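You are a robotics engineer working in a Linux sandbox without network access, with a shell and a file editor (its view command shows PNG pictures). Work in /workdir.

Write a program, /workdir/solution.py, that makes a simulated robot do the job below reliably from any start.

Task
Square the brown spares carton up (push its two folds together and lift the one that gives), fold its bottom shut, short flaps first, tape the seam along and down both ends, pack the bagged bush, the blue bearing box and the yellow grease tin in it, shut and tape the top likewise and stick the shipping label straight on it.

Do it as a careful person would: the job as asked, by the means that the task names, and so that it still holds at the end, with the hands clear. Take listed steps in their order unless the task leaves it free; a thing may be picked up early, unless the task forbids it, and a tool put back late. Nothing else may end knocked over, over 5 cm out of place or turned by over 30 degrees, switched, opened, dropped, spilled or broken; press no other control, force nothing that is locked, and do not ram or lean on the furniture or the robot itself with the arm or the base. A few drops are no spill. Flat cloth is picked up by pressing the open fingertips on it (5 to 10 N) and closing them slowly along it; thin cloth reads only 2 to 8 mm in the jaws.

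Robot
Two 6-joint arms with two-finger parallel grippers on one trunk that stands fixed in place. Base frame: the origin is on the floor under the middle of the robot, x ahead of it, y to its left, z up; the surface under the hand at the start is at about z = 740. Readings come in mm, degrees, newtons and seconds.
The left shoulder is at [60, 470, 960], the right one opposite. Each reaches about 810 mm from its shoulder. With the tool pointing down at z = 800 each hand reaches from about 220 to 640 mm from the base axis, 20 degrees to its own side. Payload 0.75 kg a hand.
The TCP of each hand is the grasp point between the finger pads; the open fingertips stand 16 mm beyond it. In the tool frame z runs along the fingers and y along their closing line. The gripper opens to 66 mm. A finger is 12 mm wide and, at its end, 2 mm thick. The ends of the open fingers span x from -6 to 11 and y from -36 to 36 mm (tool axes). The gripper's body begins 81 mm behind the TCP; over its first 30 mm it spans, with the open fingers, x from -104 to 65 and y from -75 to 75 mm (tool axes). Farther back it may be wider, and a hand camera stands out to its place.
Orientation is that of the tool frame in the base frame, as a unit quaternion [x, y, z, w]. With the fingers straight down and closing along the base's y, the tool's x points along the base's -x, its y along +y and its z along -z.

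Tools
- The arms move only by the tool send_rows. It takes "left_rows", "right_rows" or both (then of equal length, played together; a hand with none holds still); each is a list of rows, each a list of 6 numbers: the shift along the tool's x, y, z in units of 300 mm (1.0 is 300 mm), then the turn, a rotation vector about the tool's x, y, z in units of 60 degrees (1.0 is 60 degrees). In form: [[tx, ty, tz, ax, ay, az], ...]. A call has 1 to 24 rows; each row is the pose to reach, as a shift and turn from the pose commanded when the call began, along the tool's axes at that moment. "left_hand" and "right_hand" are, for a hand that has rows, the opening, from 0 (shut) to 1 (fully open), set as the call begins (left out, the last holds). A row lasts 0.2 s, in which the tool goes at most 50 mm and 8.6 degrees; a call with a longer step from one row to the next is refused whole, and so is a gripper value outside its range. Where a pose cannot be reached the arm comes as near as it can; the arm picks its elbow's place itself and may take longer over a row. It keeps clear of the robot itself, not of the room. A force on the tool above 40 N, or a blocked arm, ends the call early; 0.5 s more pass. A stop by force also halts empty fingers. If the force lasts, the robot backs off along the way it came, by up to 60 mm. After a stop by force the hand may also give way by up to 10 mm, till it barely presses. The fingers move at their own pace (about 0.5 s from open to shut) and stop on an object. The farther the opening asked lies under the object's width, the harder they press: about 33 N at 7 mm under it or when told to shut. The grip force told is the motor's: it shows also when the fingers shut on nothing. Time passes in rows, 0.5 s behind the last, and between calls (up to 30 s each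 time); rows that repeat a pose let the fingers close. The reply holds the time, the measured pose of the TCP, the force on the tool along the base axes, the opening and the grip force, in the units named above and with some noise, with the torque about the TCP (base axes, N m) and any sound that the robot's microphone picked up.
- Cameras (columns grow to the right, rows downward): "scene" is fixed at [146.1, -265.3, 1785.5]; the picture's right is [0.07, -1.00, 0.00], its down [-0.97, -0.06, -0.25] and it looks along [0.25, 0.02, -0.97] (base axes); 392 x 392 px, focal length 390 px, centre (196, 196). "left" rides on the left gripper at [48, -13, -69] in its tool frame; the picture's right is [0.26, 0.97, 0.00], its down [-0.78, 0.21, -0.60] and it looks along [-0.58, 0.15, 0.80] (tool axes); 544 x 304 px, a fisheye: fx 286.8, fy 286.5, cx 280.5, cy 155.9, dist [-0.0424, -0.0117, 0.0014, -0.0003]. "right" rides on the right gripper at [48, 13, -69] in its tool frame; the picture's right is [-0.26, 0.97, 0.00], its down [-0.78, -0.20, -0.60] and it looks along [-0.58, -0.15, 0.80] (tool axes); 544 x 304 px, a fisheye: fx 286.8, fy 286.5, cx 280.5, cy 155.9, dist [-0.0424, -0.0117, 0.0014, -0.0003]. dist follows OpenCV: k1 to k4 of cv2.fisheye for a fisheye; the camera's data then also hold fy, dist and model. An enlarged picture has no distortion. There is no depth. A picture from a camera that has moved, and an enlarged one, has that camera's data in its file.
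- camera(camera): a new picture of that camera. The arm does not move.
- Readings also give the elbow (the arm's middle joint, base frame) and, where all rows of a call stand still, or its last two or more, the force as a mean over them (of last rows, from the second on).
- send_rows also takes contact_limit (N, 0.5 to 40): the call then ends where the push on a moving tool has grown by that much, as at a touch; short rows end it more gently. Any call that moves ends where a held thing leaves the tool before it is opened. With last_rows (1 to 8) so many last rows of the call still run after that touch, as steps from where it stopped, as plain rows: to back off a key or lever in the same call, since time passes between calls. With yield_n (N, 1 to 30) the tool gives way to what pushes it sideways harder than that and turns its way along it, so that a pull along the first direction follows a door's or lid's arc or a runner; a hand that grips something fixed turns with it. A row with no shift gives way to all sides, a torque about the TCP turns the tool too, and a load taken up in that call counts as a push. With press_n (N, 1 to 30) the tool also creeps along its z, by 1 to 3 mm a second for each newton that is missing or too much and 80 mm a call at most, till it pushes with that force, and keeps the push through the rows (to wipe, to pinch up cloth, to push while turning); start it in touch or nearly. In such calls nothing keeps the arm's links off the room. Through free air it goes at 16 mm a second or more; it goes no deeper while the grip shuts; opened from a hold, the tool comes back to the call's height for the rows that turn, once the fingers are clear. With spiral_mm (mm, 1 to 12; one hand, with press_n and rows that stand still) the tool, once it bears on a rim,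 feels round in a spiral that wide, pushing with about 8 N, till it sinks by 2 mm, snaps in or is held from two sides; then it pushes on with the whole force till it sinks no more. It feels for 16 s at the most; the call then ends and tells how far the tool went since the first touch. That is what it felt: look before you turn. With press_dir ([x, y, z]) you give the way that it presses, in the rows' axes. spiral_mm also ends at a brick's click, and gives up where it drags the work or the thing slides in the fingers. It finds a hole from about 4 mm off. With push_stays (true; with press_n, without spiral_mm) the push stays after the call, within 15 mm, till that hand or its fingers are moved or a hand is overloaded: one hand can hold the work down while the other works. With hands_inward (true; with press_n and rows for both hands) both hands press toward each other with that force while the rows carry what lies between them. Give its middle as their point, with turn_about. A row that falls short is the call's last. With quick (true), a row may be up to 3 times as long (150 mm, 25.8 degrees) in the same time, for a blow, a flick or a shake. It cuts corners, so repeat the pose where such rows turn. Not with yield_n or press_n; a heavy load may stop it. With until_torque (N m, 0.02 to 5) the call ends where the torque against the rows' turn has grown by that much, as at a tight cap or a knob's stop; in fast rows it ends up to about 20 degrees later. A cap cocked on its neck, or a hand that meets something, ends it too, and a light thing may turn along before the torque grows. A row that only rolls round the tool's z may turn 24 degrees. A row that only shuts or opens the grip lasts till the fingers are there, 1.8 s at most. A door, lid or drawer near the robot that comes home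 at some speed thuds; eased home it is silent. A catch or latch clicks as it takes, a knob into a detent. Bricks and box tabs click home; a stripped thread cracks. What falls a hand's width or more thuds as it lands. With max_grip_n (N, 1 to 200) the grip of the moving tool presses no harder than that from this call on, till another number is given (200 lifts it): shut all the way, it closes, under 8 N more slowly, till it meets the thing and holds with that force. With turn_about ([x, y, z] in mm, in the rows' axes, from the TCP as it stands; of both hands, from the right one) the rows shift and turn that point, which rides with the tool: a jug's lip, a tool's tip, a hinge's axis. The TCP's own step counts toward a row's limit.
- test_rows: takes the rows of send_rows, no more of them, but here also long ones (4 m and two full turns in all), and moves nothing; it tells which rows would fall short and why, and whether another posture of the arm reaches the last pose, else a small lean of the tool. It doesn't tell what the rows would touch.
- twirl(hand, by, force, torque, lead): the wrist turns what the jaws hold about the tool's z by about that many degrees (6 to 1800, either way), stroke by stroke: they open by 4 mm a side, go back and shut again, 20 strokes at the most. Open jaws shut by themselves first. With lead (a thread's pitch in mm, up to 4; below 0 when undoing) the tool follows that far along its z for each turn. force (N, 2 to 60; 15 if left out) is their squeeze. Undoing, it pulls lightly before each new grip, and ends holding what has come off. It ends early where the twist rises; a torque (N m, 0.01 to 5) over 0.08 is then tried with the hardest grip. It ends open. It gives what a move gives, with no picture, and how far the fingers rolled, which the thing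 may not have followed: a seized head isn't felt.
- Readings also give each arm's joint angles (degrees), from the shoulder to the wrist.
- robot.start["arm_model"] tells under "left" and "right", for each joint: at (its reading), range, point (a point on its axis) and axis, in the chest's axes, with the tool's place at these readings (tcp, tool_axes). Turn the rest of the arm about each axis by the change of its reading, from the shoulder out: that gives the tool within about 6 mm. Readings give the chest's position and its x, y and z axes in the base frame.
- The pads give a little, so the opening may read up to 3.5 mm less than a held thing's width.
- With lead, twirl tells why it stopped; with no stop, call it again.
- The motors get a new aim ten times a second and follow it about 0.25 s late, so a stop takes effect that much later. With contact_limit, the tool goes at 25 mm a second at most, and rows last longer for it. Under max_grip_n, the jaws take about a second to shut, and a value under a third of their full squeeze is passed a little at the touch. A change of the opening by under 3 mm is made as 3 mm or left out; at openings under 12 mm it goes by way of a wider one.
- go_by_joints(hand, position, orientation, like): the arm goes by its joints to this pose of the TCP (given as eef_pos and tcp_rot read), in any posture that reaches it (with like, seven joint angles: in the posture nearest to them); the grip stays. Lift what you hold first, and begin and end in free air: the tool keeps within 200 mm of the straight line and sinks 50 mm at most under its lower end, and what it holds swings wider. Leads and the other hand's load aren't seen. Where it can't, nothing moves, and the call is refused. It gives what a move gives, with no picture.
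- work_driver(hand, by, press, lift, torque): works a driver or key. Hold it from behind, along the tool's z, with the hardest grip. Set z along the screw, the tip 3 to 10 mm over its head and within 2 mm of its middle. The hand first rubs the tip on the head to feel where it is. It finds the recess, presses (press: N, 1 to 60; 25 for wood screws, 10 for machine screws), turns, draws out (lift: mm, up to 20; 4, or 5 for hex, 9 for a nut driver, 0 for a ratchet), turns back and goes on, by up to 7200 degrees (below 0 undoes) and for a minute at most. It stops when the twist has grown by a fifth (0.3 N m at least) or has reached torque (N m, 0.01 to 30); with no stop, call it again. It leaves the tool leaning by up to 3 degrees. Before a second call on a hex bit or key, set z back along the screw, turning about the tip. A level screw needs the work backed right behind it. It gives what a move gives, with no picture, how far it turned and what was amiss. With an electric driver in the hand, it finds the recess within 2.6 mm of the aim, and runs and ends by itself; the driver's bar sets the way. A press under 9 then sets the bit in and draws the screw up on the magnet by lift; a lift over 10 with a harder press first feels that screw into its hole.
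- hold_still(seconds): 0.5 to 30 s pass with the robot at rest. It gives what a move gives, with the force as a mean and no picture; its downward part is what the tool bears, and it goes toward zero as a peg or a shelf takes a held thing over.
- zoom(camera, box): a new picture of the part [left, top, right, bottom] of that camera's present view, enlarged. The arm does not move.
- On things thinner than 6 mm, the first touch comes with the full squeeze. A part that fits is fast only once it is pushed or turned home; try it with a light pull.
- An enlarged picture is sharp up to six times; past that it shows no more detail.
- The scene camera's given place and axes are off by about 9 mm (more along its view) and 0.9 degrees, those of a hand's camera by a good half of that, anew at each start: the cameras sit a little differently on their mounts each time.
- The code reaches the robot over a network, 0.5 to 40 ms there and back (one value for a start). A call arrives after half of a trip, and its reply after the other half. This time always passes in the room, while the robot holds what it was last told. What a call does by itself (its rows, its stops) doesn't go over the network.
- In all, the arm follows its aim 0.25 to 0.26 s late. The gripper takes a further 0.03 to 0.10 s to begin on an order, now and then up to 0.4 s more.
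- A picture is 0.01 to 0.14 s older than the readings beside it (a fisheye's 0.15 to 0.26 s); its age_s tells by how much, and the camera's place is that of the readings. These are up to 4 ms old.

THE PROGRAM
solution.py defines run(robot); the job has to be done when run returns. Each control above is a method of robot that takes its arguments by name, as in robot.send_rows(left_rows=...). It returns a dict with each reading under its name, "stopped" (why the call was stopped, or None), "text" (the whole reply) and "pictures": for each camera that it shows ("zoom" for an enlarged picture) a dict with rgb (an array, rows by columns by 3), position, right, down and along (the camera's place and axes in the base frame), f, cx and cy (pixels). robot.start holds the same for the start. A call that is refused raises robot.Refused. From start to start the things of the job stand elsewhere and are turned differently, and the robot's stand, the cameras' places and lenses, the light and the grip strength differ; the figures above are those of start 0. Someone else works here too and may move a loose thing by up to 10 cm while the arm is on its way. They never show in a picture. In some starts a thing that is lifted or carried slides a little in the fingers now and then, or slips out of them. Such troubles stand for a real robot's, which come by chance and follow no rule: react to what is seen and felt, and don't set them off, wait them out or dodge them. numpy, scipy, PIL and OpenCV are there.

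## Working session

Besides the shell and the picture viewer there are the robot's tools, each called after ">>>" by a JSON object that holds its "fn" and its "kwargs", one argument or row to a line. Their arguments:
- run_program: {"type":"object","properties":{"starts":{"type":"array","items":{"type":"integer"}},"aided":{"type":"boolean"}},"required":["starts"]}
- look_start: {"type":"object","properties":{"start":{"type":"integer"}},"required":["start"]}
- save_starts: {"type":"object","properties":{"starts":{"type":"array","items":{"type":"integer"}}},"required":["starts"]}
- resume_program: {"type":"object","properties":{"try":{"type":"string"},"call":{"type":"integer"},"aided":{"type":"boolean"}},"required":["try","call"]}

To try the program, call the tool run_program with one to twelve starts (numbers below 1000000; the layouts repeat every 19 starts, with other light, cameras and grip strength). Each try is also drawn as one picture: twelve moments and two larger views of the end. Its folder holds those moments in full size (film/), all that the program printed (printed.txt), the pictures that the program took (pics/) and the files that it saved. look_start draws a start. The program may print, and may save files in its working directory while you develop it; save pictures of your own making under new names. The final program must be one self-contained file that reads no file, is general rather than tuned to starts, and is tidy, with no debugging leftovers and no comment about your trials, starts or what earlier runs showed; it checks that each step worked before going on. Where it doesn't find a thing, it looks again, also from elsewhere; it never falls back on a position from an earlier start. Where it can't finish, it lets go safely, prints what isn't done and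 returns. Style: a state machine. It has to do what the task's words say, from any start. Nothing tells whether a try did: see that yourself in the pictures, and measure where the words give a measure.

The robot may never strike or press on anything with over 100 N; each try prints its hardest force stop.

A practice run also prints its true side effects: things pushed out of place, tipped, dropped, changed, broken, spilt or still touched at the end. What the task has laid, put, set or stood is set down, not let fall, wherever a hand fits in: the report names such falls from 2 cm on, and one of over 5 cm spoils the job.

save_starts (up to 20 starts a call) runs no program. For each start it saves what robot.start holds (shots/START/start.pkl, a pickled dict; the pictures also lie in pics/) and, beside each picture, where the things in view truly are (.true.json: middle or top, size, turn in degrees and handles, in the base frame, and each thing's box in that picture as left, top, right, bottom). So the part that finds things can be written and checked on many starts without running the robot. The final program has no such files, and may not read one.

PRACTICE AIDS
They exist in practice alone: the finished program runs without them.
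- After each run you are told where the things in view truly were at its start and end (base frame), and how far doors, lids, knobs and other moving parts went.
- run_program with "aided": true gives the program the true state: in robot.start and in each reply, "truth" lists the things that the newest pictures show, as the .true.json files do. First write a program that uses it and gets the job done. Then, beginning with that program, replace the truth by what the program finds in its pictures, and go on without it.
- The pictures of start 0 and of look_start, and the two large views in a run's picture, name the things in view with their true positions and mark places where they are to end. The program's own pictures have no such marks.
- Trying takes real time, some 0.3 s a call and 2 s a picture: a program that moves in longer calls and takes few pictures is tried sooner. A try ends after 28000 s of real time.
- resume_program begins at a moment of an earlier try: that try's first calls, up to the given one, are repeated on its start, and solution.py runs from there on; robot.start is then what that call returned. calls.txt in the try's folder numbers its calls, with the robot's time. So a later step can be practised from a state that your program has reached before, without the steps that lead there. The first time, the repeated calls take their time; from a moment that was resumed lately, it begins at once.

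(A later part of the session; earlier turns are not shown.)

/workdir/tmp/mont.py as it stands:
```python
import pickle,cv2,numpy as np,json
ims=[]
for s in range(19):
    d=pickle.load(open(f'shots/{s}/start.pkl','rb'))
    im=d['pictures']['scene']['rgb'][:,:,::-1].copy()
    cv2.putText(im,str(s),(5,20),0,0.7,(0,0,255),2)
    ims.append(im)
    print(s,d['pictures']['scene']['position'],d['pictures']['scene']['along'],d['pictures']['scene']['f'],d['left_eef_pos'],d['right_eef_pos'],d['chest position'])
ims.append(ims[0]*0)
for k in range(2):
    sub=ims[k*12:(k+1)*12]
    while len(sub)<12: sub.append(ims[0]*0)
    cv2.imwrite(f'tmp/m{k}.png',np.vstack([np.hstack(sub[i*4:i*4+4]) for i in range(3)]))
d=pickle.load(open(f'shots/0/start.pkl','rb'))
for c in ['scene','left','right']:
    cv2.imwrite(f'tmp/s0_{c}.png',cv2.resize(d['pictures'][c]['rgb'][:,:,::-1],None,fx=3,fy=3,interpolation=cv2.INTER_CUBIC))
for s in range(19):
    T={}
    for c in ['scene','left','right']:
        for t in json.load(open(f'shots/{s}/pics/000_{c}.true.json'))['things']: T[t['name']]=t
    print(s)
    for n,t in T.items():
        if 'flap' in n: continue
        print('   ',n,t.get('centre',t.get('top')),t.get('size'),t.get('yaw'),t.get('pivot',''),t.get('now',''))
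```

>>> {"fn": "run_program", "kwargs": {
  "starts": [224,225,226,227,228,229,230,237,238,240,234]
}}

```text
start 224: the program ran to its end; ended at 1164 s after 712 calls; force stops 0; side effects: none; picture: runs/109_start224/film.png
truly, at the start (base frame, mm): brown spares carton middle [320.0, -45.0, 742.0], turned -90.0 degrees; bagged bush middle [311.0, 337.0, 760.0], turned 94.0 degrees; brown spares carton inside top [275.0, -45.0, 828.0], turned -90.0 degrees; blue bearing box middle [373.0, 262.0, 751.0], turned -104.0 degrees; yellow grease tin middle [337.0, 143.0, 755.0], turned -172.0 degrees; shipping label middle [450.0, 180.0, 815.0], turned -90.0 degrees; brown spares carton left wall middle [320.0, -10.0, 749.0], turned to 2.0 degrees (shut 90.0, open 0.0); brown spares carton left top flap middle [410.0, -10.0, 749.0], turned to 0.0 degrees (shut 90.0, open 0.0); brown spares carton front top flap middle [414.0, -45.0, 742.0], turned to 0.0 degrees (shut 90.0, open 0.0); brown spares carton back wall middle [320.0, -215.0, 752.0], turned to 178.0 degrees (shut 90.0, open 0.0); brown spares carton left bottom flap middle [230.0, -10.0, 749.0], turned to 0.0 degrees (shut 90.0, open 0.0); brown spares carton front bottom flap middle [226.0, -45.0, 742.0], turned to 0.0 degrees (shut 90.0, open 0.0); brown spares carton back top flap middle [414.0, -215.0, 752.0], turned to 0.0 degrees (shut 90.0, open 0.0); brown spares carton back bottom flap middle [226.0, -215.0, 752.0], turned to 0.0 degrees (shut 90.0, open 0.0); label feeder middle [476.0, 180.0, 777.0], turned -90.0 degrees; carton leaflet middle [709.0, -150.0, 873.0], turned -90.0 degrees
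truly, at the end (base frame, mm): brown spares carton middle [433.0, -135.0, 792.0], turned -60.0 degrees; shipping label middle [330.0, -201.0, 845.0], turned -134.0 degrees; red tape gun middle [351.0, -462.0, 769.0], turned 10.0 degrees; label feeder middle [476.0, 180.0, 777.0], turned -90.0 degrees
truly, parts that move: brown spares carton left wall turns from 90 (shut) to 0 (open) degrees: 2 at the start, 2 to 135 on the way, 87.7 at the end; brown spares carton left top flap turns from 90 (shut) to 0 (open) degrees: 0 at the start, 0 to 172 on the way, 90 at the end; brown spares carton front top flap turns from 90 (shut) to 0 (open) degrees: 0 at the start, -1.2 to 90.3 on the way, 90.2 at the end; brown spares carton back wall turns from 90 (shut) to 0 (open) degrees: 178 at the start, 45 to 178 on the way, 92.3 at the end; brown spares carton left bottom flap turns from 90 (shut) to 0 (open) degrees: 0 at the start, 0 to 172 on the way, 89.7 at the end; brown spares carton front bottom flap turns from 90 (shut) to 0 (open) degrees: 0 at the start, 0 to 90.3 on the way, 90 at the end; brown spares carton back top flap turns from 90 (shut) to 0 (open) degrees: 0 at the start, -2.2 to 90.3 on the way, 89.9 at the end; brown spares carton back bottom flap turns from 90 (shut) to 0 (open) degrees: 0 at the start, 0 to 90.3 on the way, 90 at the end
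pack: the jaws missed the blue bearing box
check_label: the label is askew
check_label: the label is askew
check_label: the label is askew
check_label: the label is askew
check_label: the label is askew
Not done: stick the label on

start 225: the program ran to its end; ended at 985 s after 591 calls; force stops 0; side effects: none; picture: runs/109_start225/film.png
truly, at the start (base frame, mm): brown spares carton middle [390.0, -258.0, 742.0], turned -87.0 degrees; bagged bush middle [390.0, -87.0, 760.0], turned 17.0 degrees; brown spares carton inside top [346.0, -260.0, 828.0], turned -87.0 degrees; blue bearing box middle [437.0, 65.0, 751.0], turned 22.0 degrees; yellow grease tin middle [299.0, -51.0, 755.0], turned 149.0 degrees; shipping label middle [589.0, -56.0, 815.0], turned -99.0 degrees; brown spares carton back wall middle [400.0, -427.0, 752.0], turned to 178.0 degrees (shut 90.0, open 0.0); brown spares carton back bottom flap middle [306.0, -432.0, 752.0], turned to 0.0 degrees (shut 90.0, open 0.0); brown spares carton back top flap middle [493.0, -422.0, 752.0], turned to 0.0 degrees (shut 90.0, open 0.0); brown spares carton front bottom flap middle [297.0, -263.0, 742.0], turned to 0.0 degrees (shut 90.0, open 0.0); brown spares carton left wall middle [389.0, -223.0, 749.0], turned to 2.0 degrees (shut 90.0, open 0.0); brown spares carton left bottom flap middle [299.0, -227.0, 749.0], turned to 0.0 degrees (shut 90.0, open 0.0); brown spares carton front top flap middle [484.0, -253.0, 742.0], turned to 0.0 degrees (shut 90.0, open 0.0); brown spares carton left top flap middle [478.0, -218.0, 749.0], turned to 0.0 degrees (shut 90.0, open 0.0); red tape gun middle [460.0, -621.0, 769.0], turned 30.0 degrees
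truly, at the end (base frame, mm): brown spares carton middle [456.0, -136.0, 792.0], turned -62.0 degrees; shipping label middle [350.0, -203.0, 845.0], turned -150.0 degrees; red tape gun middle [466.0, -616.0, 769.0], turned 30.0 degrees
truly, parts that move: brown spares carton back wall turns from 90 (shut) to 0 (open) degrees: 178 at the start, 45 to 178 on the way, 92.3 at the end; brown spares carton back bottom flap turns from 90 (shut) to 0 (open) degrees: 0 at the start, 0 to 90.3 on the way, 90 at the end; brown spares carton back top flap turns from 90 (shut) to 0 (open) degrees: 0 at the start, 0 to 90.3 on the way, 89.8 at the end; brown spares carton front bottom flap turns from 90 (shut) to 0 (open) degrees: 0 at the start, 0 to 90.3 on the way, 90 at the end; brown spares carton left wall turns from 90 (shut) to 0 (open) degrees: 2 at the start, 2 to 135.1 on the way, 87.7 at the end; brown spares carton left bottom flap turns from 90 (shut) to 0 (open) degrees: 0 at the start, 0 to 172 on the way, 89.7 at the end; brown spares carton front top flap turns from 90 (shut) to 0 (open) degrees: 0 at the start, -0.3 to 90.3 on the way, 90.2 at the end; brown spares carton left top flap turns from 90 (shut) to 0 (open) degrees: 0 at the start, 0 to 172 on the way, 90 at the end
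Done.

start 226: the program ran to its end; ended at 1130 s after 676 calls; force stops 1, the hardest at 40 N; side effects: none; picture: runs/109_start226/film.png
truly, at the start (base frame, mm): brown spares carton middle [405.0, -205.0, 742.0], turned -81.0 degrees; bagged bush middle [307.0, -25.0, 760.0], turned 156.0 degrees; brown spares carton inside top [361.0, -212.0, 828.0], turned -81.0 degrees; blue bearing box middle [303.0, 199.0, 751.0], turned -69.0 degrees; yellow grease tin middle [389.0, 64.0, 755.0], turned 44.0 degrees; shipping label middle [559.0, -54.0, 815.0], turned -93.0 degrees; brown spares carton back wall middle [432.0, -373.0, 752.0], turned to 178.0 degrees (shut 90.0, open 0.0); brown spares carton back bottom flap middle [339.0, -387.0, 752.0], turned to 0.0 degrees (shut 90.0, open 0.0); brown spares carton back top flap middle [524.0, -358.0, 752.0], turned to 0.0 degrees (shut 90.0, open 0.0); brown spares carton left wall middle [400.0, -170.0, 749.0], turned to 2.0 degrees (shut 90.0, open 0.0); label feeder middle [585.0, -56.0, 777.0], turned -93.0 degrees; brown spares carton left bottom flap middle [311.0, -184.0, 749.0], turned to 0.0 degrees (shut 90.0, open 0.0); brown spares carton front bottom flap middle [313.0, -219.0, 742.0], turned to 0.0 degrees (shut 90.0, open 0.0); brown spares carton left top flap middle [489.0, -156.0, 749.0], turned to 0.0 degrees (shut 90.0, open 0.0); brown spares carton front top flap middle [498.0, -190.0, 742.0], turned to 0.0 degrees (shut 90.0, open 0.0); red tape gun middle [435.0, -604.0, 769.0], turned 3.0 degrees
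truly, at the end (base frame, mm): brown spares carton middle [429.0, -148.0, 792.0], turned -62.0 degrees; shipping label middle [316.0, -209.0, 845.0], turned -155.0 degrees; red tape gun middle [437.0, -605.0, 769.0], turned 3.0 degrees
truly, parts that move: brown spares carton back wall turns from 90 (shut) to 0 (open) degrees: 178 at the start, 45 to 178 on the way, 92.3 at the end; brown spares carton back bottom flap turns from 90 (shut) to 0 (open) degrees: 0 at the start, -1.5 to 90.3 on the way, 90 at the end; brown spares carton back top flap turns from 90 (shut) to 0 (open) degrees: 0 at the start, -0.1 to 90.3 on the way, 89.8 at the end; brown spares carton left wall turns from 90 (shut) to 0 (open) degrees: 2 at the start, 2 to 135.1 on the way, 87.7 at the end; brown spares carton left bottom flap turns from 90 (shut) to 0 (open) degrees: 0 at the start, 0 to 170.3 on the way, 89.7 at the end; brown spares carton front bottom flap turns from 90 (shut) to 0 (open) degrees: 0 at the start, -1.5 to 90.3 on the way, 90 at the end; brown spares carton left top flap turns from 90 (shut) to 0 (open) degrees: 0 at the start, 0 to 172 on the way, 92.1 at the end; brown spares carton front top flap turns from 90 (shut) to 0 (open) degrees: 0 at the start, -1.1 to 90.3 on the way, 90.3 at the end
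square: stopped in row 7 (left hand): the force on the tool passed its limit at 40 N (the readings are from after the stop); the commanded pose is now the measured one
place_gun: stopped in row 1 (right hand): the held thing left the tool; the commanded pose is now the measured one
Done.

start 227: the program ran to its end; ended at 1070 s after 661 calls; force stops 0; side effects: none; picture: runs/109_start227/film.png
truly, at the start (base frame, mm): brown spares carton middle [380.0, -110.0, 742.0], turned -80.0 degrees; bagged bush middle [367.0, 85.0, 760.0], turned -115.0 degrees; brown spares carton inside top [336.0, -118.0, 828.0], turned -80.0 degrees; blue bearing box middle [273.0, 157.0, 751.0], turned -152.0 degrees; yellow grease tin middle [394.0, 191.0, 755.0], turned 133.0 degrees; shipping label middle [535.0, 135.0, 815.0], turned -120.0 degrees; label feeder middle [558.0, 123.0, 777.0], turned -120.0 degrees; brown spares carton left bottom flap middle [285.0, -92.0, 749.0], turned to 0.0 degrees (shut 90.0, open 0.0); brown spares carton front bottom flap middle [288.0, -127.0, 742.0], turned to 0.0 degrees (shut 90.0, open 0.0); brown spares carton left wall middle [374.0, -76.0, 749.0], turned to 2.0 degrees (shut 90.0, open 0.0); brown spares carton left top flap middle [462.0, -60.0, 749.0], turned to 0.0 degrees (shut 90.0, open 0.0); brown spares carton back bottom flap middle [318.0, -294.0, 752.0], turned to 0.0 degrees (shut 90.0, open 0.0); brown spares carton back wall middle [410.0, -278.0, 752.0], turned to 178.0 degrees (shut 90.0, open 0.0); brown spares carton front top flap middle [472.0, -94.0, 742.0], turned to 0.0 degrees (shut 90.0, open 0.0); brown spares carton back top flap middle [503.0, -261.0, 752.0], turned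 to 0.0 degrees (shut 90.0, open 0.0)
truly, at the end (base frame, mm): brown spares carton middle [432.0, -146.0, 792.0], turned -63.0 degrees; shipping label middle [317.0, -210.0, 845.0], turned -155.0 degrees
truly, parts that move: brown spares carton left bottom flap turns from 90 (shut) to 0 (open) degrees: 0 at the start, 0 to 172 on the way, 89.7 at the end; brown spares carton front bottom flap turns from 90 (shut) to 0 (open) degrees: 0 at the start, 0 to 90.3 on the way, 90 at the end; brown spares carton left wall turns from 90 (shut) to 0 (open) degrees: 2 at the start, 2 to 135.1 on the way, 88.1 at the end; brown spares carton left top flap turns from 90 (shut) to 0 (open) degrees: 0 at the start, 0 to 172 on the way, 90 at the end; brown spares carton back bottom flap turns from 90 (shut) to 0 (open) degrees: 0 at the start, 0 to 90.3 on the way, 90 at the end; brown spares carton back wall turns from 90 (shut) to 0 (open) degrees: 178 at the start, 45 to 178 on the way, 91.9 at the end; brown spares carton front top flap turns from 90 (shut) to 0 (open) degrees: 0 at the start, -0.2 to 90.3 on the way, 90.2 at the end; brown spares carton back top flap turns from 90 (shut) to 0 (open) degrees: 0 at the start, 0 to 90.3 on the way, 89.8 at the end
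pack: the jaws missed the bagged bush
Done.

start 228: the program ran to its end; ended at 1000 s after 606 calls; force stops 0; side effects: none; picture: runs/109_start228/film.png
truly, at the start (base frame, mm): brown spares carton middle [386.0, -213.0, 742.0], turned -79.0 degrees; bagged bush middle [295.0, 28.0, 760.0], turned -78.0 degrees; brown spares carton inside top [343.0, -222.0, 828.0], turned -79.0 degrees; blue bearing box middle [350.0, 136.0, 751.0], turned -157.0 degrees; yellow grease tin middle [474.0, 160.0, 755.0], turned 13.0 degrees; shipping label middle [515.0, 11.0, 815.0], turned -75.0 degrees; brown spares carton left wall middle [380.0, -179.0, 749.0], turned to 2.0 degrees (shut 90.0, open 0.0); brown spares carton front bottom flap middle [294.0, -231.0, 742.0], turned to 0.0 degrees (shut 90.0, open 0.0); brown spares carton left bottom flap middle [291.0, -196.0, 749.0], turned to 0.0 degrees (shut 90.0, open 0.0); brown spares carton back wall middle [418.0, -380.0, 752.0], turned to 178.0 degrees (shut 90.0, open 0.0); brown spares carton back bottom flap middle [326.0, -398.0, 752.0], turned to 0.0 degrees (shut 90.0, open 0.0); brown spares carton front top flap middle [479.0, -196.0, 742.0], turned to 0.0 degrees (shut 90.0, open 0.0); brown spares carton left top flap middle [468.0, -162.0, 749.0], turned to 0.0 degrees (shut 90.0, open 0.0); label feeder middle [540.0, 18.0, 777.0], turned -75.0 degrees; brown spares carton back top flap middle [511.0, -363.0, 752.0], turned to 0.0 degrees (shut 90.0, open 0.0); red tape gun middle [437.0, -611.0, 769.0], turned 10.0 degrees
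truly, at the end (base frame, mm): brown spares carton middle [434.0, -147.0, 792.0], turned -63.0 degrees; shipping label middle [326.0, -210.0, 845.0], turned -150.0 degrees; red tape gun middle [445.0, -610.0, 769.0], turned 9.0 degrees
truly, parts that move: brown spares carton left wall turns from 90 (shut) to 0 (open) degrees: 2 at the start, 2 to 135 on the way, 88.3 at the end; brown spares carton front bottom flap turns from 90 (shut) to 0 (open) degrees: 0 at the start, 0 to 90.3 on the way, 90 at the end; brown spares carton left bottom flap turns from 90 (shut) to 0 (open) degrees: 0 at the start, 0 to 172 on the way, 89.7 at the end; brown spares carton back wall turns from 90 (shut) to 0 (open) degrees: 178 at the start, 45 to 178 on the way, 91.7 at the end; brown spares carton back bottom flap turns from 90 (shut) to 0 (open) degrees: 0 at the start, 0 to 90.3 on the way, 90 at the end; brown spares carton front top flap turns from 90 (shut) to 0 (open) degrees: 0 at the start, -0.2 to 90.3 on the way, 90.2 at the end; brown spares carton left top flap turns from 90 (shut) to 0 (open) degrees: 0 at the start, 0 to 172 on the way, 89.9 at the end; brown spares carton back top flap turns from 90 (shut) to 0 (open) degrees: 0 at the start, 0 to 90.3 on the way, 89.9 at the end
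pack: the jaws missed the bagged bush
Done.

start 229: the program ran to its end; ended at 989 s after 590 calls; force stops 0; side effects: none; picture: runs/109_start229/film.png
truly, at the start (base frame, mm): brown spares carton middle [407.0, -162.0, 742.0], turned -111.0 degrees; bagged bush middle [269.0, 177.0, 760.0], turned 1.0 degrees; brown spares carton inside top [365.0, -146.0, 828.0], turned -111.0 degrees; blue bearing box middle [232.0, -16.0, 751.0], turned -180.0 degrees; yellow grease tin middle [282.0, 89.0, 755.0], turned -171.0 degrees; shipping label middle [418.0, 45.0, 815.0], turned -91.0 degrees; brown spares carton back top flap middle [435.0, -354.0, 752.0], turned to 0.0 degrees (shut 90.0, open 0.0); brown spares carton back wall middle [347.0, -321.0, 752.0], turned to 178.0 degrees (shut 90.0, open 0.0); label feeder middle [444.0, 45.0, 777.0], turned -91.0 degrees; brown spares carton front top flap middle [495.0, -195.0, 742.0], turned to 0.0 degrees (shut 90.0, open 0.0); brown spares carton back bottom flap middle [259.0, -288.0, 752.0], turned to 0.0 degrees (shut 90.0, open 0.0); brown spares carton left top flap middle [503.0, -161.0, 749.0], turned to 0.0 degrees (shut 90.0, open 0.0); brown spares carton left wall middle [419.0, -129.0, 749.0], turned to 2.0 degrees (shut 90.0, open 0.0); brown spares carton left bottom flap middle [335.0, -97.0, 749.0], turned to 0.0 degrees (shut 90.0, open 0.0); brown spares carton front bottom flap middle [319.0, -129.0, 742.0], turned to 0.0 degrees (shut 90.0, open 0.0); carton leaflet middle [727.0, -214.0, 873.0], turned -86.0 degrees
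truly, at the end (base frame, mm): brown spares carton middle [427.0, -159.0, 792.0], turned -66.0 degrees; shipping label middle [312.0, -216.0, 845.0], turned -156.0 degrees; red tape gun middle [438.0, -644.0, 769.0], turned 7.0 degrees
truly, parts that move: brown spares carton back top flap turns from 90 (shut) to 0 (open) degrees: 0 at the start, 0 to 90.3 on the way, 89.9 at the end; brown spares carton back wall turns from 90 (shut) to 0 (open) degrees: 178 at the start, 45 to 178 on the way, 92.3 at the end; brown spares carton front top flap turns from 90 (shut) to 0 (open) degrees: 0 at the start, -0.1 to 90.3 on the way, 90.2 at the end; brown spares carton back bottom flap turns from 90 (shut) to 0 (open) degrees: 0 at the start, 0 to 90.3 on the way, 90 at the end; brown spares carton left top flap turns from 90 (shut) to 0 (open) degrees: 0 at the start, 0 to 172 on the way, 90 at the end; brown spares carton left wall turns from 90 (shut) to 0 (open) degrees: 2 at the start, 2 to 135 on the way, 87.7 at the end; brown spares carton left bottom flap turns from 90 (shut) to 0 (open) degrees: 0 at the start, 0 to 172 on the way, 89.7 at the end; brown spares carton front bottom flap turns from 90 (shut) to 0 (open) degrees: 0 at the start, 0 to 90.3 on the way, 90 at the end
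Done.

start 230: the program ran to its end; ended at 1201 s after 745 calls; force stops 0; side effects: none; picture: runs/109_start230/film.png
truly, at the start (base frame, mm): brown spares carton middle [354.0, -200.0, 742.0], turned -99.0 degrees; bagged bush middle [319.0, 103.0, 760.0], turned -63.0 degrees; brown spares carton inside top [310.0, -193.0, 828.0], turned -99.0 degrees; blue bearing box middle [318.0, 8.0, 751.0], turned -166.0 degrees; yellow grease tin middle [414.0, 170.0, 755.0], turned -103.0 degrees; shipping label middle [454.0, 10.0, 815.0], turned -93.0 degrees; label feeder middle [480.0, 9.0, 777.0], turned -93.0 degrees; brown spares carton back top flap middle [420.0, -383.0, 752.0], turned to 0.0 degrees (shut 90.0, open 0.0); brown spares carton back wall middle [327.0, -368.0, 752.0], turned to 178.0 degrees (shut 90.0, open 0.0); carton leaflet middle [643.0, -319.0, 873.0], turned -91.0 degrees; brown spares carton left bottom flap middle [270.0, -151.0, 749.0], turned to 0.0 degrees (shut 90.0, open 0.0); brown spares carton left wall middle [359.0, -165.0, 749.0], turned to 2.0 degrees (shut 90.0, open 0.0); brown spares carton front top flap middle [446.0, -215.0, 742.0], turned to 0.0 degrees (shut 90.0, open 0.0); brown spares carton back bottom flap middle [234.0, -353.0, 752.0], turned to 0.0 degrees (shut 90.0, open 0.0); brown spares carton left top flap middle [448.0, -179.0, 749.0], turned to 0.0 degrees (shut 90.0, open 0.0); brown spares carton front bottom flap middle [261.0, -185.0, 742.0], turned to 0.0 degrees (shut 90.0, open 0.0)
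truly, at the end (base frame, mm): brown spares carton middle [421.0, -150.0, 792.0], turned -63.0 degrees; shipping label middle [316.0, -214.0, 845.0], turned -151.0 degrees; red tape gun middle [353.0, -629.0, 769.0], turned -7.0 degrees
truly, parts that move: brown spares carton back top flap turns from 90 (shut) to 0 (open) degrees: 0 at the start, 0 to 90.3 on the way, 89.9 at the end; brown spares carton back wall turns from 90 (shut) to 0 (open) degrees: 178 at the start, 45 to 178 on the way, 92 at the end; brown spares carton left bottom flap turns from 90 (shut) to 0 (open) degrees: 0 at the start, 0 to 172 on the way, 89.7 at the end; brown spares carton left wall turns from 90 (shut) to 0 (open) degrees: 2 at the start, 2 to 135 on the way, 88 at the end; brown spares carton front top flap turns from 90 (shut) to 0 (open) degrees: 0 at the start, -0.2 to 90.3 on the way, 90.2 at the end; brown spares carton back bottom flap turns from 90 (shut) to 0 (open) degrees: 0 at the start, 0 to 90.3 on the way, 90 at the end; brown spares carton left top flap turns from 90 (shut) to 0 (open) degrees: 0 at the start, 0 to 172 on the way, 90 at the end; brown spares carton front bottom flap turns from 90 (shut) to 0 (open) degrees: 0 at the start, 0 to 90.3 on the way, 90 at the end
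pack: stopped in row 6 (right hand): the held thing left the tool; the commanded pose is now the measured one
pack: stopped (right hand): the held thing left the tool; the commanded pose is now the measured one
pack: the fingers came down on the yellow grease tin
pack: the yellow grease tin is not where it seems to be
Done.

start 237: the program ran to its end; ended at 933 s after 567 calls; force stops 0; side effects: none; picture: runs/109_start237/film.png
truly, at the start (base frame, mm): brown spares carton middle [329.0, -169.0, 742.0], turned -85.0 degrees; bagged bush middle [343.0, 62.0, 760.0], turned -67.0 degrees; brown spares carton inside top [284.0, -173.0, 828.0], turned -85.0 degrees; blue bearing box middle [235.0, 46.0, 751.0], turned -34.0 degrees; yellow grease tin middle [375.0, 186.0, 755.0], turned -47.0 degrees; shipping label middle [499.0, 37.0, 815.0], turned -77.0 degrees; brown spares carton front top flap middle [422.0, -160.0, 742.0], turned to 0.0 degrees (shut 90.0, open 0.0); brown spares carton back top flap middle [437.0, -330.0, 752.0], turned to 0.0 degrees (shut 90.0, open 0.0); brown spares carton left top flap middle [415.0, -126.0, 749.0], turned to 0.0 degrees (shut 90.0, open 0.0); brown spares carton back wall middle [344.0, -338.0, 752.0], turned to 178.0 degrees (shut 90.0, open 0.0); brown spares carton left wall middle [326.0, -134.0, 749.0], turned to 2.0 degrees (shut 90.0, open 0.0); label feeder middle [525.0, 43.0, 777.0], turned -77.0 degrees; brown spares carton front bottom flap middle [235.0, -177.0, 742.0], turned to 0.0 degrees (shut 90.0, open 0.0); brown spares carton back bottom flap middle [251.0, -347.0, 752.0], turned to 0.0 degrees (shut 90.0, open 0.0); brown spares carton left bottom flap middle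 [236.0, -142.0, 749.0], turned to 0.0 degrees (shut 90.0, open 0.0); carton leaflet middle [691.0, -328.0, 873.0], turned -96.0 degrees
truly, at the end (base frame, mm): brown spares carton middle [429.0, -144.0, 792.0], turned -65.0 degrees; shipping label middle [394.0, -174.0, 845.0], turned -154.0 degrees; red tape gun middle [355.0, -598.0, 769.0], turned 13.0 degrees
truly, parts that move: brown spares carton front top flap turns from 90 (shut) to 0 (open) degrees: 0 at the start, 0 to 90.3 on the way, 90.2 at the end; brown spares carton back top flap turns from 90 (shut) to 0 (open) degrees: 0 at the start, 0 to 90.3 on the way, 89.7 at the end; brown spares carton left top flap turns from 90 (shut) to 0 (open) degrees: 0 at the start, 0 to 172 on the way, 90 at the end; brown spares carton back wall turns from 90 (shut) to 0 (open) degrees: 178 at the start, 45 to 178 on the way, 92.2 at the end; brown spares carton left wall turns from 90 (shut) to 0 (open) degrees: 2 at the start, 2 to 135.1 on the way, 87.8 at the end; brown spares carton front bottom flap turns from 90 (shut) to 0 (open) degrees: 0 at the start, -1.5 to 90.3 on the way, 90 at the end; brown spares carton back bottom flap turns from 90 (shut) to 0 (open) degrees: 0 at the start, -1.5 to 90.3 on the way, 90 at the end; brown spares carton left bottom flap turns from 90 (shut) to 0 (open) degrees: 0 at the start, 0 to 172 on the way, 89.7 at the end
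Done.

start 238: the program ran to its end; ended at 1378 s after 819 calls; force stops 0; side effects: none; picture: runs/109_start238/film.png
truly, at the start (base frame, mm): brown spares carton middle [470.0, -245.0, 742.0], turned -90.0 degrees; bagged bush middle [431.0, 41.0, 760.0], turned -36.0 degrees; brown spares carton inside top [425.0, -245.0, 828.0], turned -90.0 degrees; blue bearing box middle [551.0, 107.0, 751.0], turned -136.0 degrees; yellow grease tin middle [454.0, 125.0, 755.0], turned -26.0 degrees; shipping label middle [600.0, -20.0, 815.0], turned -90.0 degrees; brown spares carton back wall middle [470.0, -415.0, 752.0], turned to 178.0 degrees (shut 90.0, open 0.0); brown spares carton back bottom flap middle [376.0, -415.0, 752.0], turned to 0.0 degrees (shut 90.0, open 0.0); brown spares carton left wall middle [470.0, -210.0, 749.0], turned to 2.0 degrees (shut 90.0, open 0.0); brown spares carton front bottom flap middle [376.0, -245.0, 742.0], turned to 0.0 degrees (shut 90.0, open 0.0); brown spares carton back top flap middle [564.0, -415.0, 752.0], turned to 0.0 degrees (shut 90.0, open 0.0); brown spares carton left bottom flap middle [380.0, -210.0, 749.0], turned to 0.0 degrees (shut 90.0, open 0.0); brown spares carton front top flap middle [564.0, -245.0, 742.0], turned to 0.0 degrees (shut 90.0, open 0.0); brown spares carton left top flap middle [560.0, -210.0, 749.0], turned to 0.0 degrees (shut 90.0, open 0.0); label feeder middle [626.0, -20.0, 777.0], turned -90.0 degrees; red tape gun middle [499.0, -666.0, 769.0], turned 10.0 degrees
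truly, at the end (base frame, mm): brown spares carton middle [477.0, -123.0, 792.0], turned -55.0 degrees; shipping label middle [378.0, -204.0, 845.0], turned -144.0 degrees
truly, parts that move: brown spares carton back wall turns from 90 (shut) to 0 (open) degrees: 178 at the start, 45 to 178 on the way, 90.6 at the end; brown spares carton back bottom flap turns from 90 (shut) to 0 (open) degrees: 0 at the start, 0 to 90.3 on the way, 90 at the end; brown spares carton left wall turns from 90 (shut) to 0 (open) degrees: 2 at the start, 2 to 135.1 on the way, 89.4 at the end; brown spares carton front bottom flap turns from 90 (shut) to 0 (open) degrees: 0 at the start, 0 to 90.3 on the way, 90 at the end; brown spares carton back top flap turns from 90 (shut) to 0 (open) degrees: 0 at the start, 0 to 90.3 on the way, 89.8 at the end; brown spares carton left bottom flap turns from 90 (shut) to 0 (open) degrees: 0 at the start, 0 to 172 on the way, 89.7 at the end; brown spares carton front top flap turns from 90 (shut) to 0 (open) degrees: 0 at the start, -0.4 to 90.3 on the way, 90.2 at the end; brown spares carton left top flap turns from 90 (shut) to 0 (open) degrees: 0 at the start, 0 to 172 on the way, 90 at the end
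tape: stopped in row 9 (right hand): the held thing left the tool; the commanded pose is now the measured one
check_tape: the tape does not cover the seam and both ends
pack: the jaws missed the bagged bush
tape: the tape gun has slid in the jaws
Done.

start 240: the program ran to its end; ended at 1326 s after 843 calls; force stops 0; side effects: none; picture: runs/109_start240/film.png
truly, at the start (base frame, mm): brown spares carton middle [278.0, -240.0, 742.0], turned -89.0 degrees; bagged bush middle [275.0, 37.0, 760.0], turned -65.0 degrees; brown spares carton inside top [233.0, -241.0, 828.0], turned -89.0 degrees; blue bearing box middle [240.0, 118.0, 751.0], turned -20.0 degrees; yellow grease tin middle [332.0, 224.0, 755.0], turned 155.0 degrees; shipping label middle [378.0, 24.0, 815.0], turned -74.0 degrees; label feeder middle [403.0, 31.0, 777.0], turned -74.0 degrees; brown spares carton left top flap middle [367.0, -202.0, 749.0], turned to 0.0 degrees (shut 90.0, open 0.0); brown spares carton front top flap middle [372.0, -237.0, 742.0], turned to 0.0 degrees (shut 90.0, open 0.0); brown spares carton left wall middle [277.0, -205.0, 749.0], turned to 2.0 degrees (shut 90.0, open 0.0); brown spares carton back top flap middle [376.0, -407.0, 752.0], turned to 0.0 degrees (shut 90.0, open 0.0); brown spares carton back wall middle [282.0, -409.0, 752.0], turned to 178.0 degrees (shut 90.0, open 0.0); carton leaflet middle [620.0, -392.0, 873.0], turned -91.0 degrees; brown spares carton left bottom flap middle [187.0, -207.0, 749.0], turned to 0.0 degrees (shut 90.0, open 0.0); brown spares carton front bottom flap middle [184.0, -242.0, 742.0], turned to 0.0 degrees (shut 90.0, open 0.0); brown spares carton back bottom flap middle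 [188.0, -412.0, 752.0], turned to 0.0 degrees (shut 90.0, open 0.0)
truly, at the end (base frame, mm): brown spares carton middle [401.0, -192.0, 792.0], turned -70.0 degrees; shipping label middle [285.0, -240.0, 845.0], turned -159.0 degrees; red tape gun middle [339.0, -627.0, 769.0], turned 32.0 degrees
truly, parts that move: brown spares carton left top flap turns from 90 (shut) to 0 (open) degrees: 0 at the start, 0 to 172 on the way, 89.9 at the end; brown spares carton front top flap turns from 90 (shut) to 0 (open) degrees: 0 at the start, -0.3 to 90.3 on the way, 90.2 at the end; brown spares carton left wall turns from 90 (shut) to 0 (open) degrees: 2 at the start, 2 to 135.1 on the way, 90.1 at the end; brown spares carton back top flap turns from 90 (shut) to 0 (open) degrees: 0 at the start, 0 to 90.3 on the way, 89.9 at the end; brown spares carton back wall turns from 90 (shut) to 0 (open) degrees: 178 at the start, 45 to 178 on the way, 89.9 at the end; brown spares carton left bottom flap turns from 90 (shut) to 0 (open) degrees: 0 at the start, 0 to 172 on the way, 89.7 at the end; brown spares carton front bottom flap turns from 90 (shut) to 0 (open) degrees: 0 at the start, 0 to 90.4 on the way, 90 at the end; brown spares carton back bottom flap turns from 90 (shut) to 0 (open) degrees: 0 at the start, 0 to 90.4 on the way, 90 at the end
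pack: the right hand finds no way to move the yellow grease tin
pack: the fingers came down on the yellow grease tin
fold_longs: a long flap does not go down
fold_longs: a long flap does not go down
Done.

start 234: the program ran to its end; ended at 1320 s after 786 calls; force stops 0; side effects: none; picture: runs/109_start234/film.png
truly, at the start (base frame, mm): brown spares carton middle [370.0, -195.0, 742.0], turned -90.0 degrees; bagged bush middle [402.0, 0.0, 760.0], turned -69.0 degrees; brown spares carton inside top [325.0, -195.0, 828.0], turned -90.0 degrees; blue bearing box middle [260.0, 67.0, 751.0], turned -171.0 degrees; yellow grease tin middle [333.0, 157.0, 755.0], turned 83.0 degrees; shipping label middle [500.0, 30.0, 815.0], turned -90.0 degrees; brown spares carton back top flap middle [464.0, -365.0, 752.0], turned to 0.0 degrees (shut 90.0, open 0.0); brown spares carton back wall middle [370.0, -365.0, 752.0], turned to 178.0 degrees (shut 90.0, open 0.0); brown spares carton back bottom flap middle [276.0, -365.0, 752.0], turned to 0.0 degrees (shut 90.0, open 0.0); brown spares carton front top flap middle [464.0, -195.0, 742.0], turned to 0.0 degrees (shut 90.0, open 0.0); label feeder middle [526.0, 30.0, 777.0], turned -90.0 degrees; brown spares carton left top flap middle [460.0, -160.0, 749.0], turned to 0.0 degrees (shut 90.0, open 0.0); brown spares carton left wall middle [370.0, -160.0, 749.0], turned to 2.0 degrees (shut 90.0, open 0.0); brown spares carton front bottom flap middle [276.0, -195.0, 742.0], turned to 0.0 degrees (shut 90.0, open 0.0); brown spares carton left bottom flap middle [280.0, -160.0, 749.0], turned to 0.0 degrees (shut 90.0, open 0.0); red tape gun middle [399.0, -616.0, 769.0], turned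 10.0 degrees
truly, at the end (base frame, mm): brown spares carton middle [439.0, -143.0, 792.0], turned -62.0 degrees; shipping label middle [334.0, -209.0, 845.0], turned -152.0 degrees; red tape gun middle [404.0, -617.0, 769.0], turned 8.0 degrees
truly, parts that move: brown spares carton back top flap turns from 90 (shut) to 0 (open) degrees: 0 at the start, 0 to 90.3 on the way, 89.8 at the end; brown spares carton back wall turns from 90 (shut) to 0 (open) degrees: 178 at the start, 45 to 178 on the way, 92.1 at the end; brown spares carton back bottom flap turns from 90 (shut) to 0 (open) degrees: 0 at the start, -1.5 to 90.3 on the way, 90 at the end; brown spares carton front top flap turns from 90 (shut) to 0 (open) degrees: 0 at the start, -1 to 90.3 on the way, 90.2 at the end; brown spares carton left top flap turns from 90 (shut) to 0 (open) degrees: 0 at the start, 0 to 172 on the way, 90 at the end; brown spares carton left wall turns from 90 (shut) to 0 (open) degrees: 2 at the start, 2 to 135.1 on the way, 87.9 at the end; brown spares carton front bottom flap turns from 90 (shut) to 0 (open) degrees: 0 at the start, -1.4 to 90.3 on the way, 90 at the end; brown spares carton left bottom flap turns from 90 (shut) to 0 (open) degrees: 0 at the start, 0 to 172 on the way, 89.7 at the end
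make_room: stopped in row 6 (right hand): the held thing left the tool; the commanded pose is now the measured one
pack: stopped in row 7 (right hand): the held thing left the tool; the commanded pose is now the measured one
pack: stopped in row 6 (left hand): the held thing left the tool; the commanded pose is now the measured one
pack: stopped in row 6 (left hand): the held thing left the tool; the commanded pose is now the measured one
check_tape: the tape does not cover the seam and both ends
Done.
```

```bash
cd /workdir; cmp solution.py old/dev_15/solution.py && echo same; wc solution.py; ls runs | grep ^109; ls runs/109_start225 runs/109_start225/film; cat dev/mont.py
```

```text
same
  2692  18001 136497 solution.py
109_start224
109_start225
109_start226
109_start227
109_start228
109_start229
109_start230
109_start234
109_start237
109_start238
109_start240
runs/109_start225:
calls.txt
film
film.png
pics
printed.txt
solution.py

runs/109_start225/film:
00_0s.png
01_30s.png
02_72s.png
03_98s.png
04_147s.png
05_215s.png
06_355s.png
07_443s.png
08_550s.png
09_679s.png
10_838s.png
11_985s.png
import sys,cv2,numpy as np,glob,os
# usage: mont.py run cols width names...
key=sorted(os.listdir('/workdir/runs'))[-1][:3] if sys.argv[1]=='last' else sys.argv[1]
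runs=sorted(glob.glob('/workdir/runs/'+key)) or sorted(glob.glob('/workdir/runs/'+key+'*'))
cols=int(sys.argv[2]); W=int(sys.argv[3])
fs=[]
for run in runs:
    for n in sys.argv[4:]: fs+=sorted(glob.glob(run+'/'+n+'.png'),key=lambda f:[int(t) if t.isdigit() else t for t in __import__('re').split(r'(\d+)',f)])
ims=[]
for f in fs:
    im=cv2.imread(f); im=cv2.resize(im,(W,int(im.shape[0]*W/im.shape[1])),interpolation=cv2.INTER_CUBIC if W>im.shape[1] else cv2.INTER_AREA)
    cv2.putText(im,(f.split('start')[-1].split('/')[0]+':' if len(runs)>1 else '')+os.path.basename(f)[:-4],(4,16),0,0.55,(255,0,255),2); ims.append(im)
rows=[]
for i in range(0,len(ims),cols):
    r=ims[i:i+cols]; H=max(x.shape[0] for x in r)
    r=[np.vstack([x,np.zeros((H-x.shape[0],W,3),np.uint8)]) for x in r]
    while len(r)<cols: r.append(np.zeros((H,W,3),np.uint8))
    rows.append(np.hstack(r))
cv2.imwrite('/workdir/tmp/a.png',np.vstack(rows)); print(run,len(fs))
```

View /workdir/runs/109_start225/film.png

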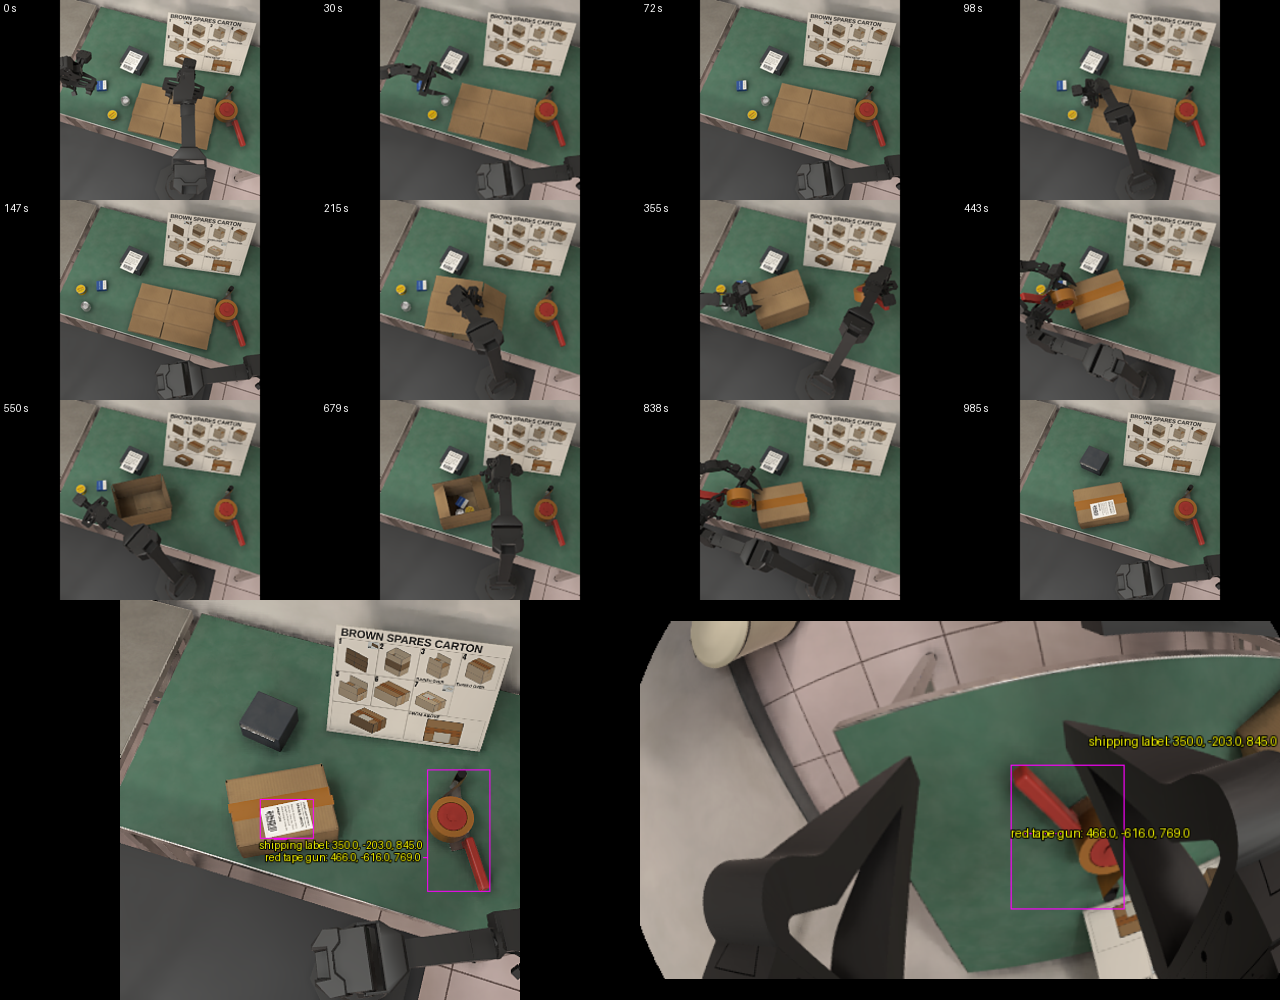

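```bash
cd /workdir; cat > tmp/ends.py <<'E'
import cv2,glob,numpy as np
ims=[]
for r in sorted(glob.glob('runs/109_start*')):
    im=cv2.imread(r+'/film.png')[600:1000,120:520].copy()
    cv2.putText(im,r[-3:],(4,20),0,0.7,(255,0,255),2); ims.append(im)
while len(ims)%4: ims.append(np.zeros_like(ims[0]))
cv2.imwrite('tmp/ends.png',np.vstack([np.hstack(ims[i:i+4]) for i in range(0,len(ims),4)]))
E
python3 tmp/ends.py; for r in runs/109_start*; do echo == $r; tail -n 6 $r/printed.txt; ls $r/pics | tail -n 4 | tr '\n' ' '; echo; done
```

```text
== runs/109_start224
check_label: the label is askew
check_label: the label is askew
check_label: the label is askew
check_label: the label is askew
check_label: the label is askew
Not done: stick the label on
765_zoom.json 765_zoom.png 766_zoom.json 766_zoom.png 
== runs/109_start225
Done.
643_zoom.json 643_zoom.png 644_zoom.json 644_zoom.png 
== runs/109_start226
square: stopped in row 7 (left hand): the force on the tool passed its limit at 40 N (the readings are from after the stop); the commanded pose is now the measured one
place_gun: stopped in row 1 (right hand): the held thing left the tool; the commanded pose is now the measured one
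Done.
728_zoom.json 728_zoom.png 729_zoom.json 729_zoom.png 
== runs/109_start227
pack: the jaws missed the bagged bush
Done.
715_zoom.json 715_zoom.png 716_zoom.json 716_zoom.png 
== runs/109_start228
pack: the jaws missed the bagged bush
Done.
658_zoom.json 658_zoom.png 659_zoom.json 659_zoom.png 
== runs/109_start229
Done.
639_zoom.json 639_zoom.png 640_zoom.json 640_zoom.png 
== runs/109_start230
pack: stopped in row 6 (right hand): the held thing left the tool; the commanded pose is now the measured one
pack: stopped (right hand): the held thing left the tool; the commanded pose is now the measured one
pack: the fingers came down on the yellow grease tin
pack: the yellow grease tin is not where it seems to be
Done.
800_zoom.json 800_zoom.png 801_zoom.json 801_zoom.png 
== runs/109_start234
make_room: stopped in row 6 (right hand): the held thing left the tool; the commanded pose is now the measured one
pack: stopped in row 7 (right hand): the held thing left the tool; the commanded pose is now the measured one
pack: stopped in row 6 (left hand): the held thing left the tool; the commanded pose is now the measured one
pack: stopped in row 6 (left hand): the held thing left the tool; the commanded pose is now the measured one
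check_tape: the tape does not cover the seam and both ends
Done.
845_zoom.json 845_zoom.png 846_zoom.json 846_zoom.png 
== runs/109_start237
Done.
618_zoom.json 618_zoom.png 619_zoom.json 619_zoom.png 
== runs/109_start238
tape: stopped in row 9 (right hand): the held thing left the tool; the commanded pose is now the measured one
check_tape: the tape does not cover the seam and both ends
pack: the jaws missed the bagged bush
tape: the tape gun has slid in the jaws
Done.
876_zoom.json 876_zoom.png 877_zoom.json 877_zoom.png 
== runs/109_start240
pack: the right hand finds no way to move the yellow grease tin
pack: the fingers came down on the yellow grease tin
fold_longs: a long flap does not go down
fold_longs: a long flap does not go down
Done.
898_zoom.json 898_zoom.png 899_zoom.json 899_zoom.png 
```

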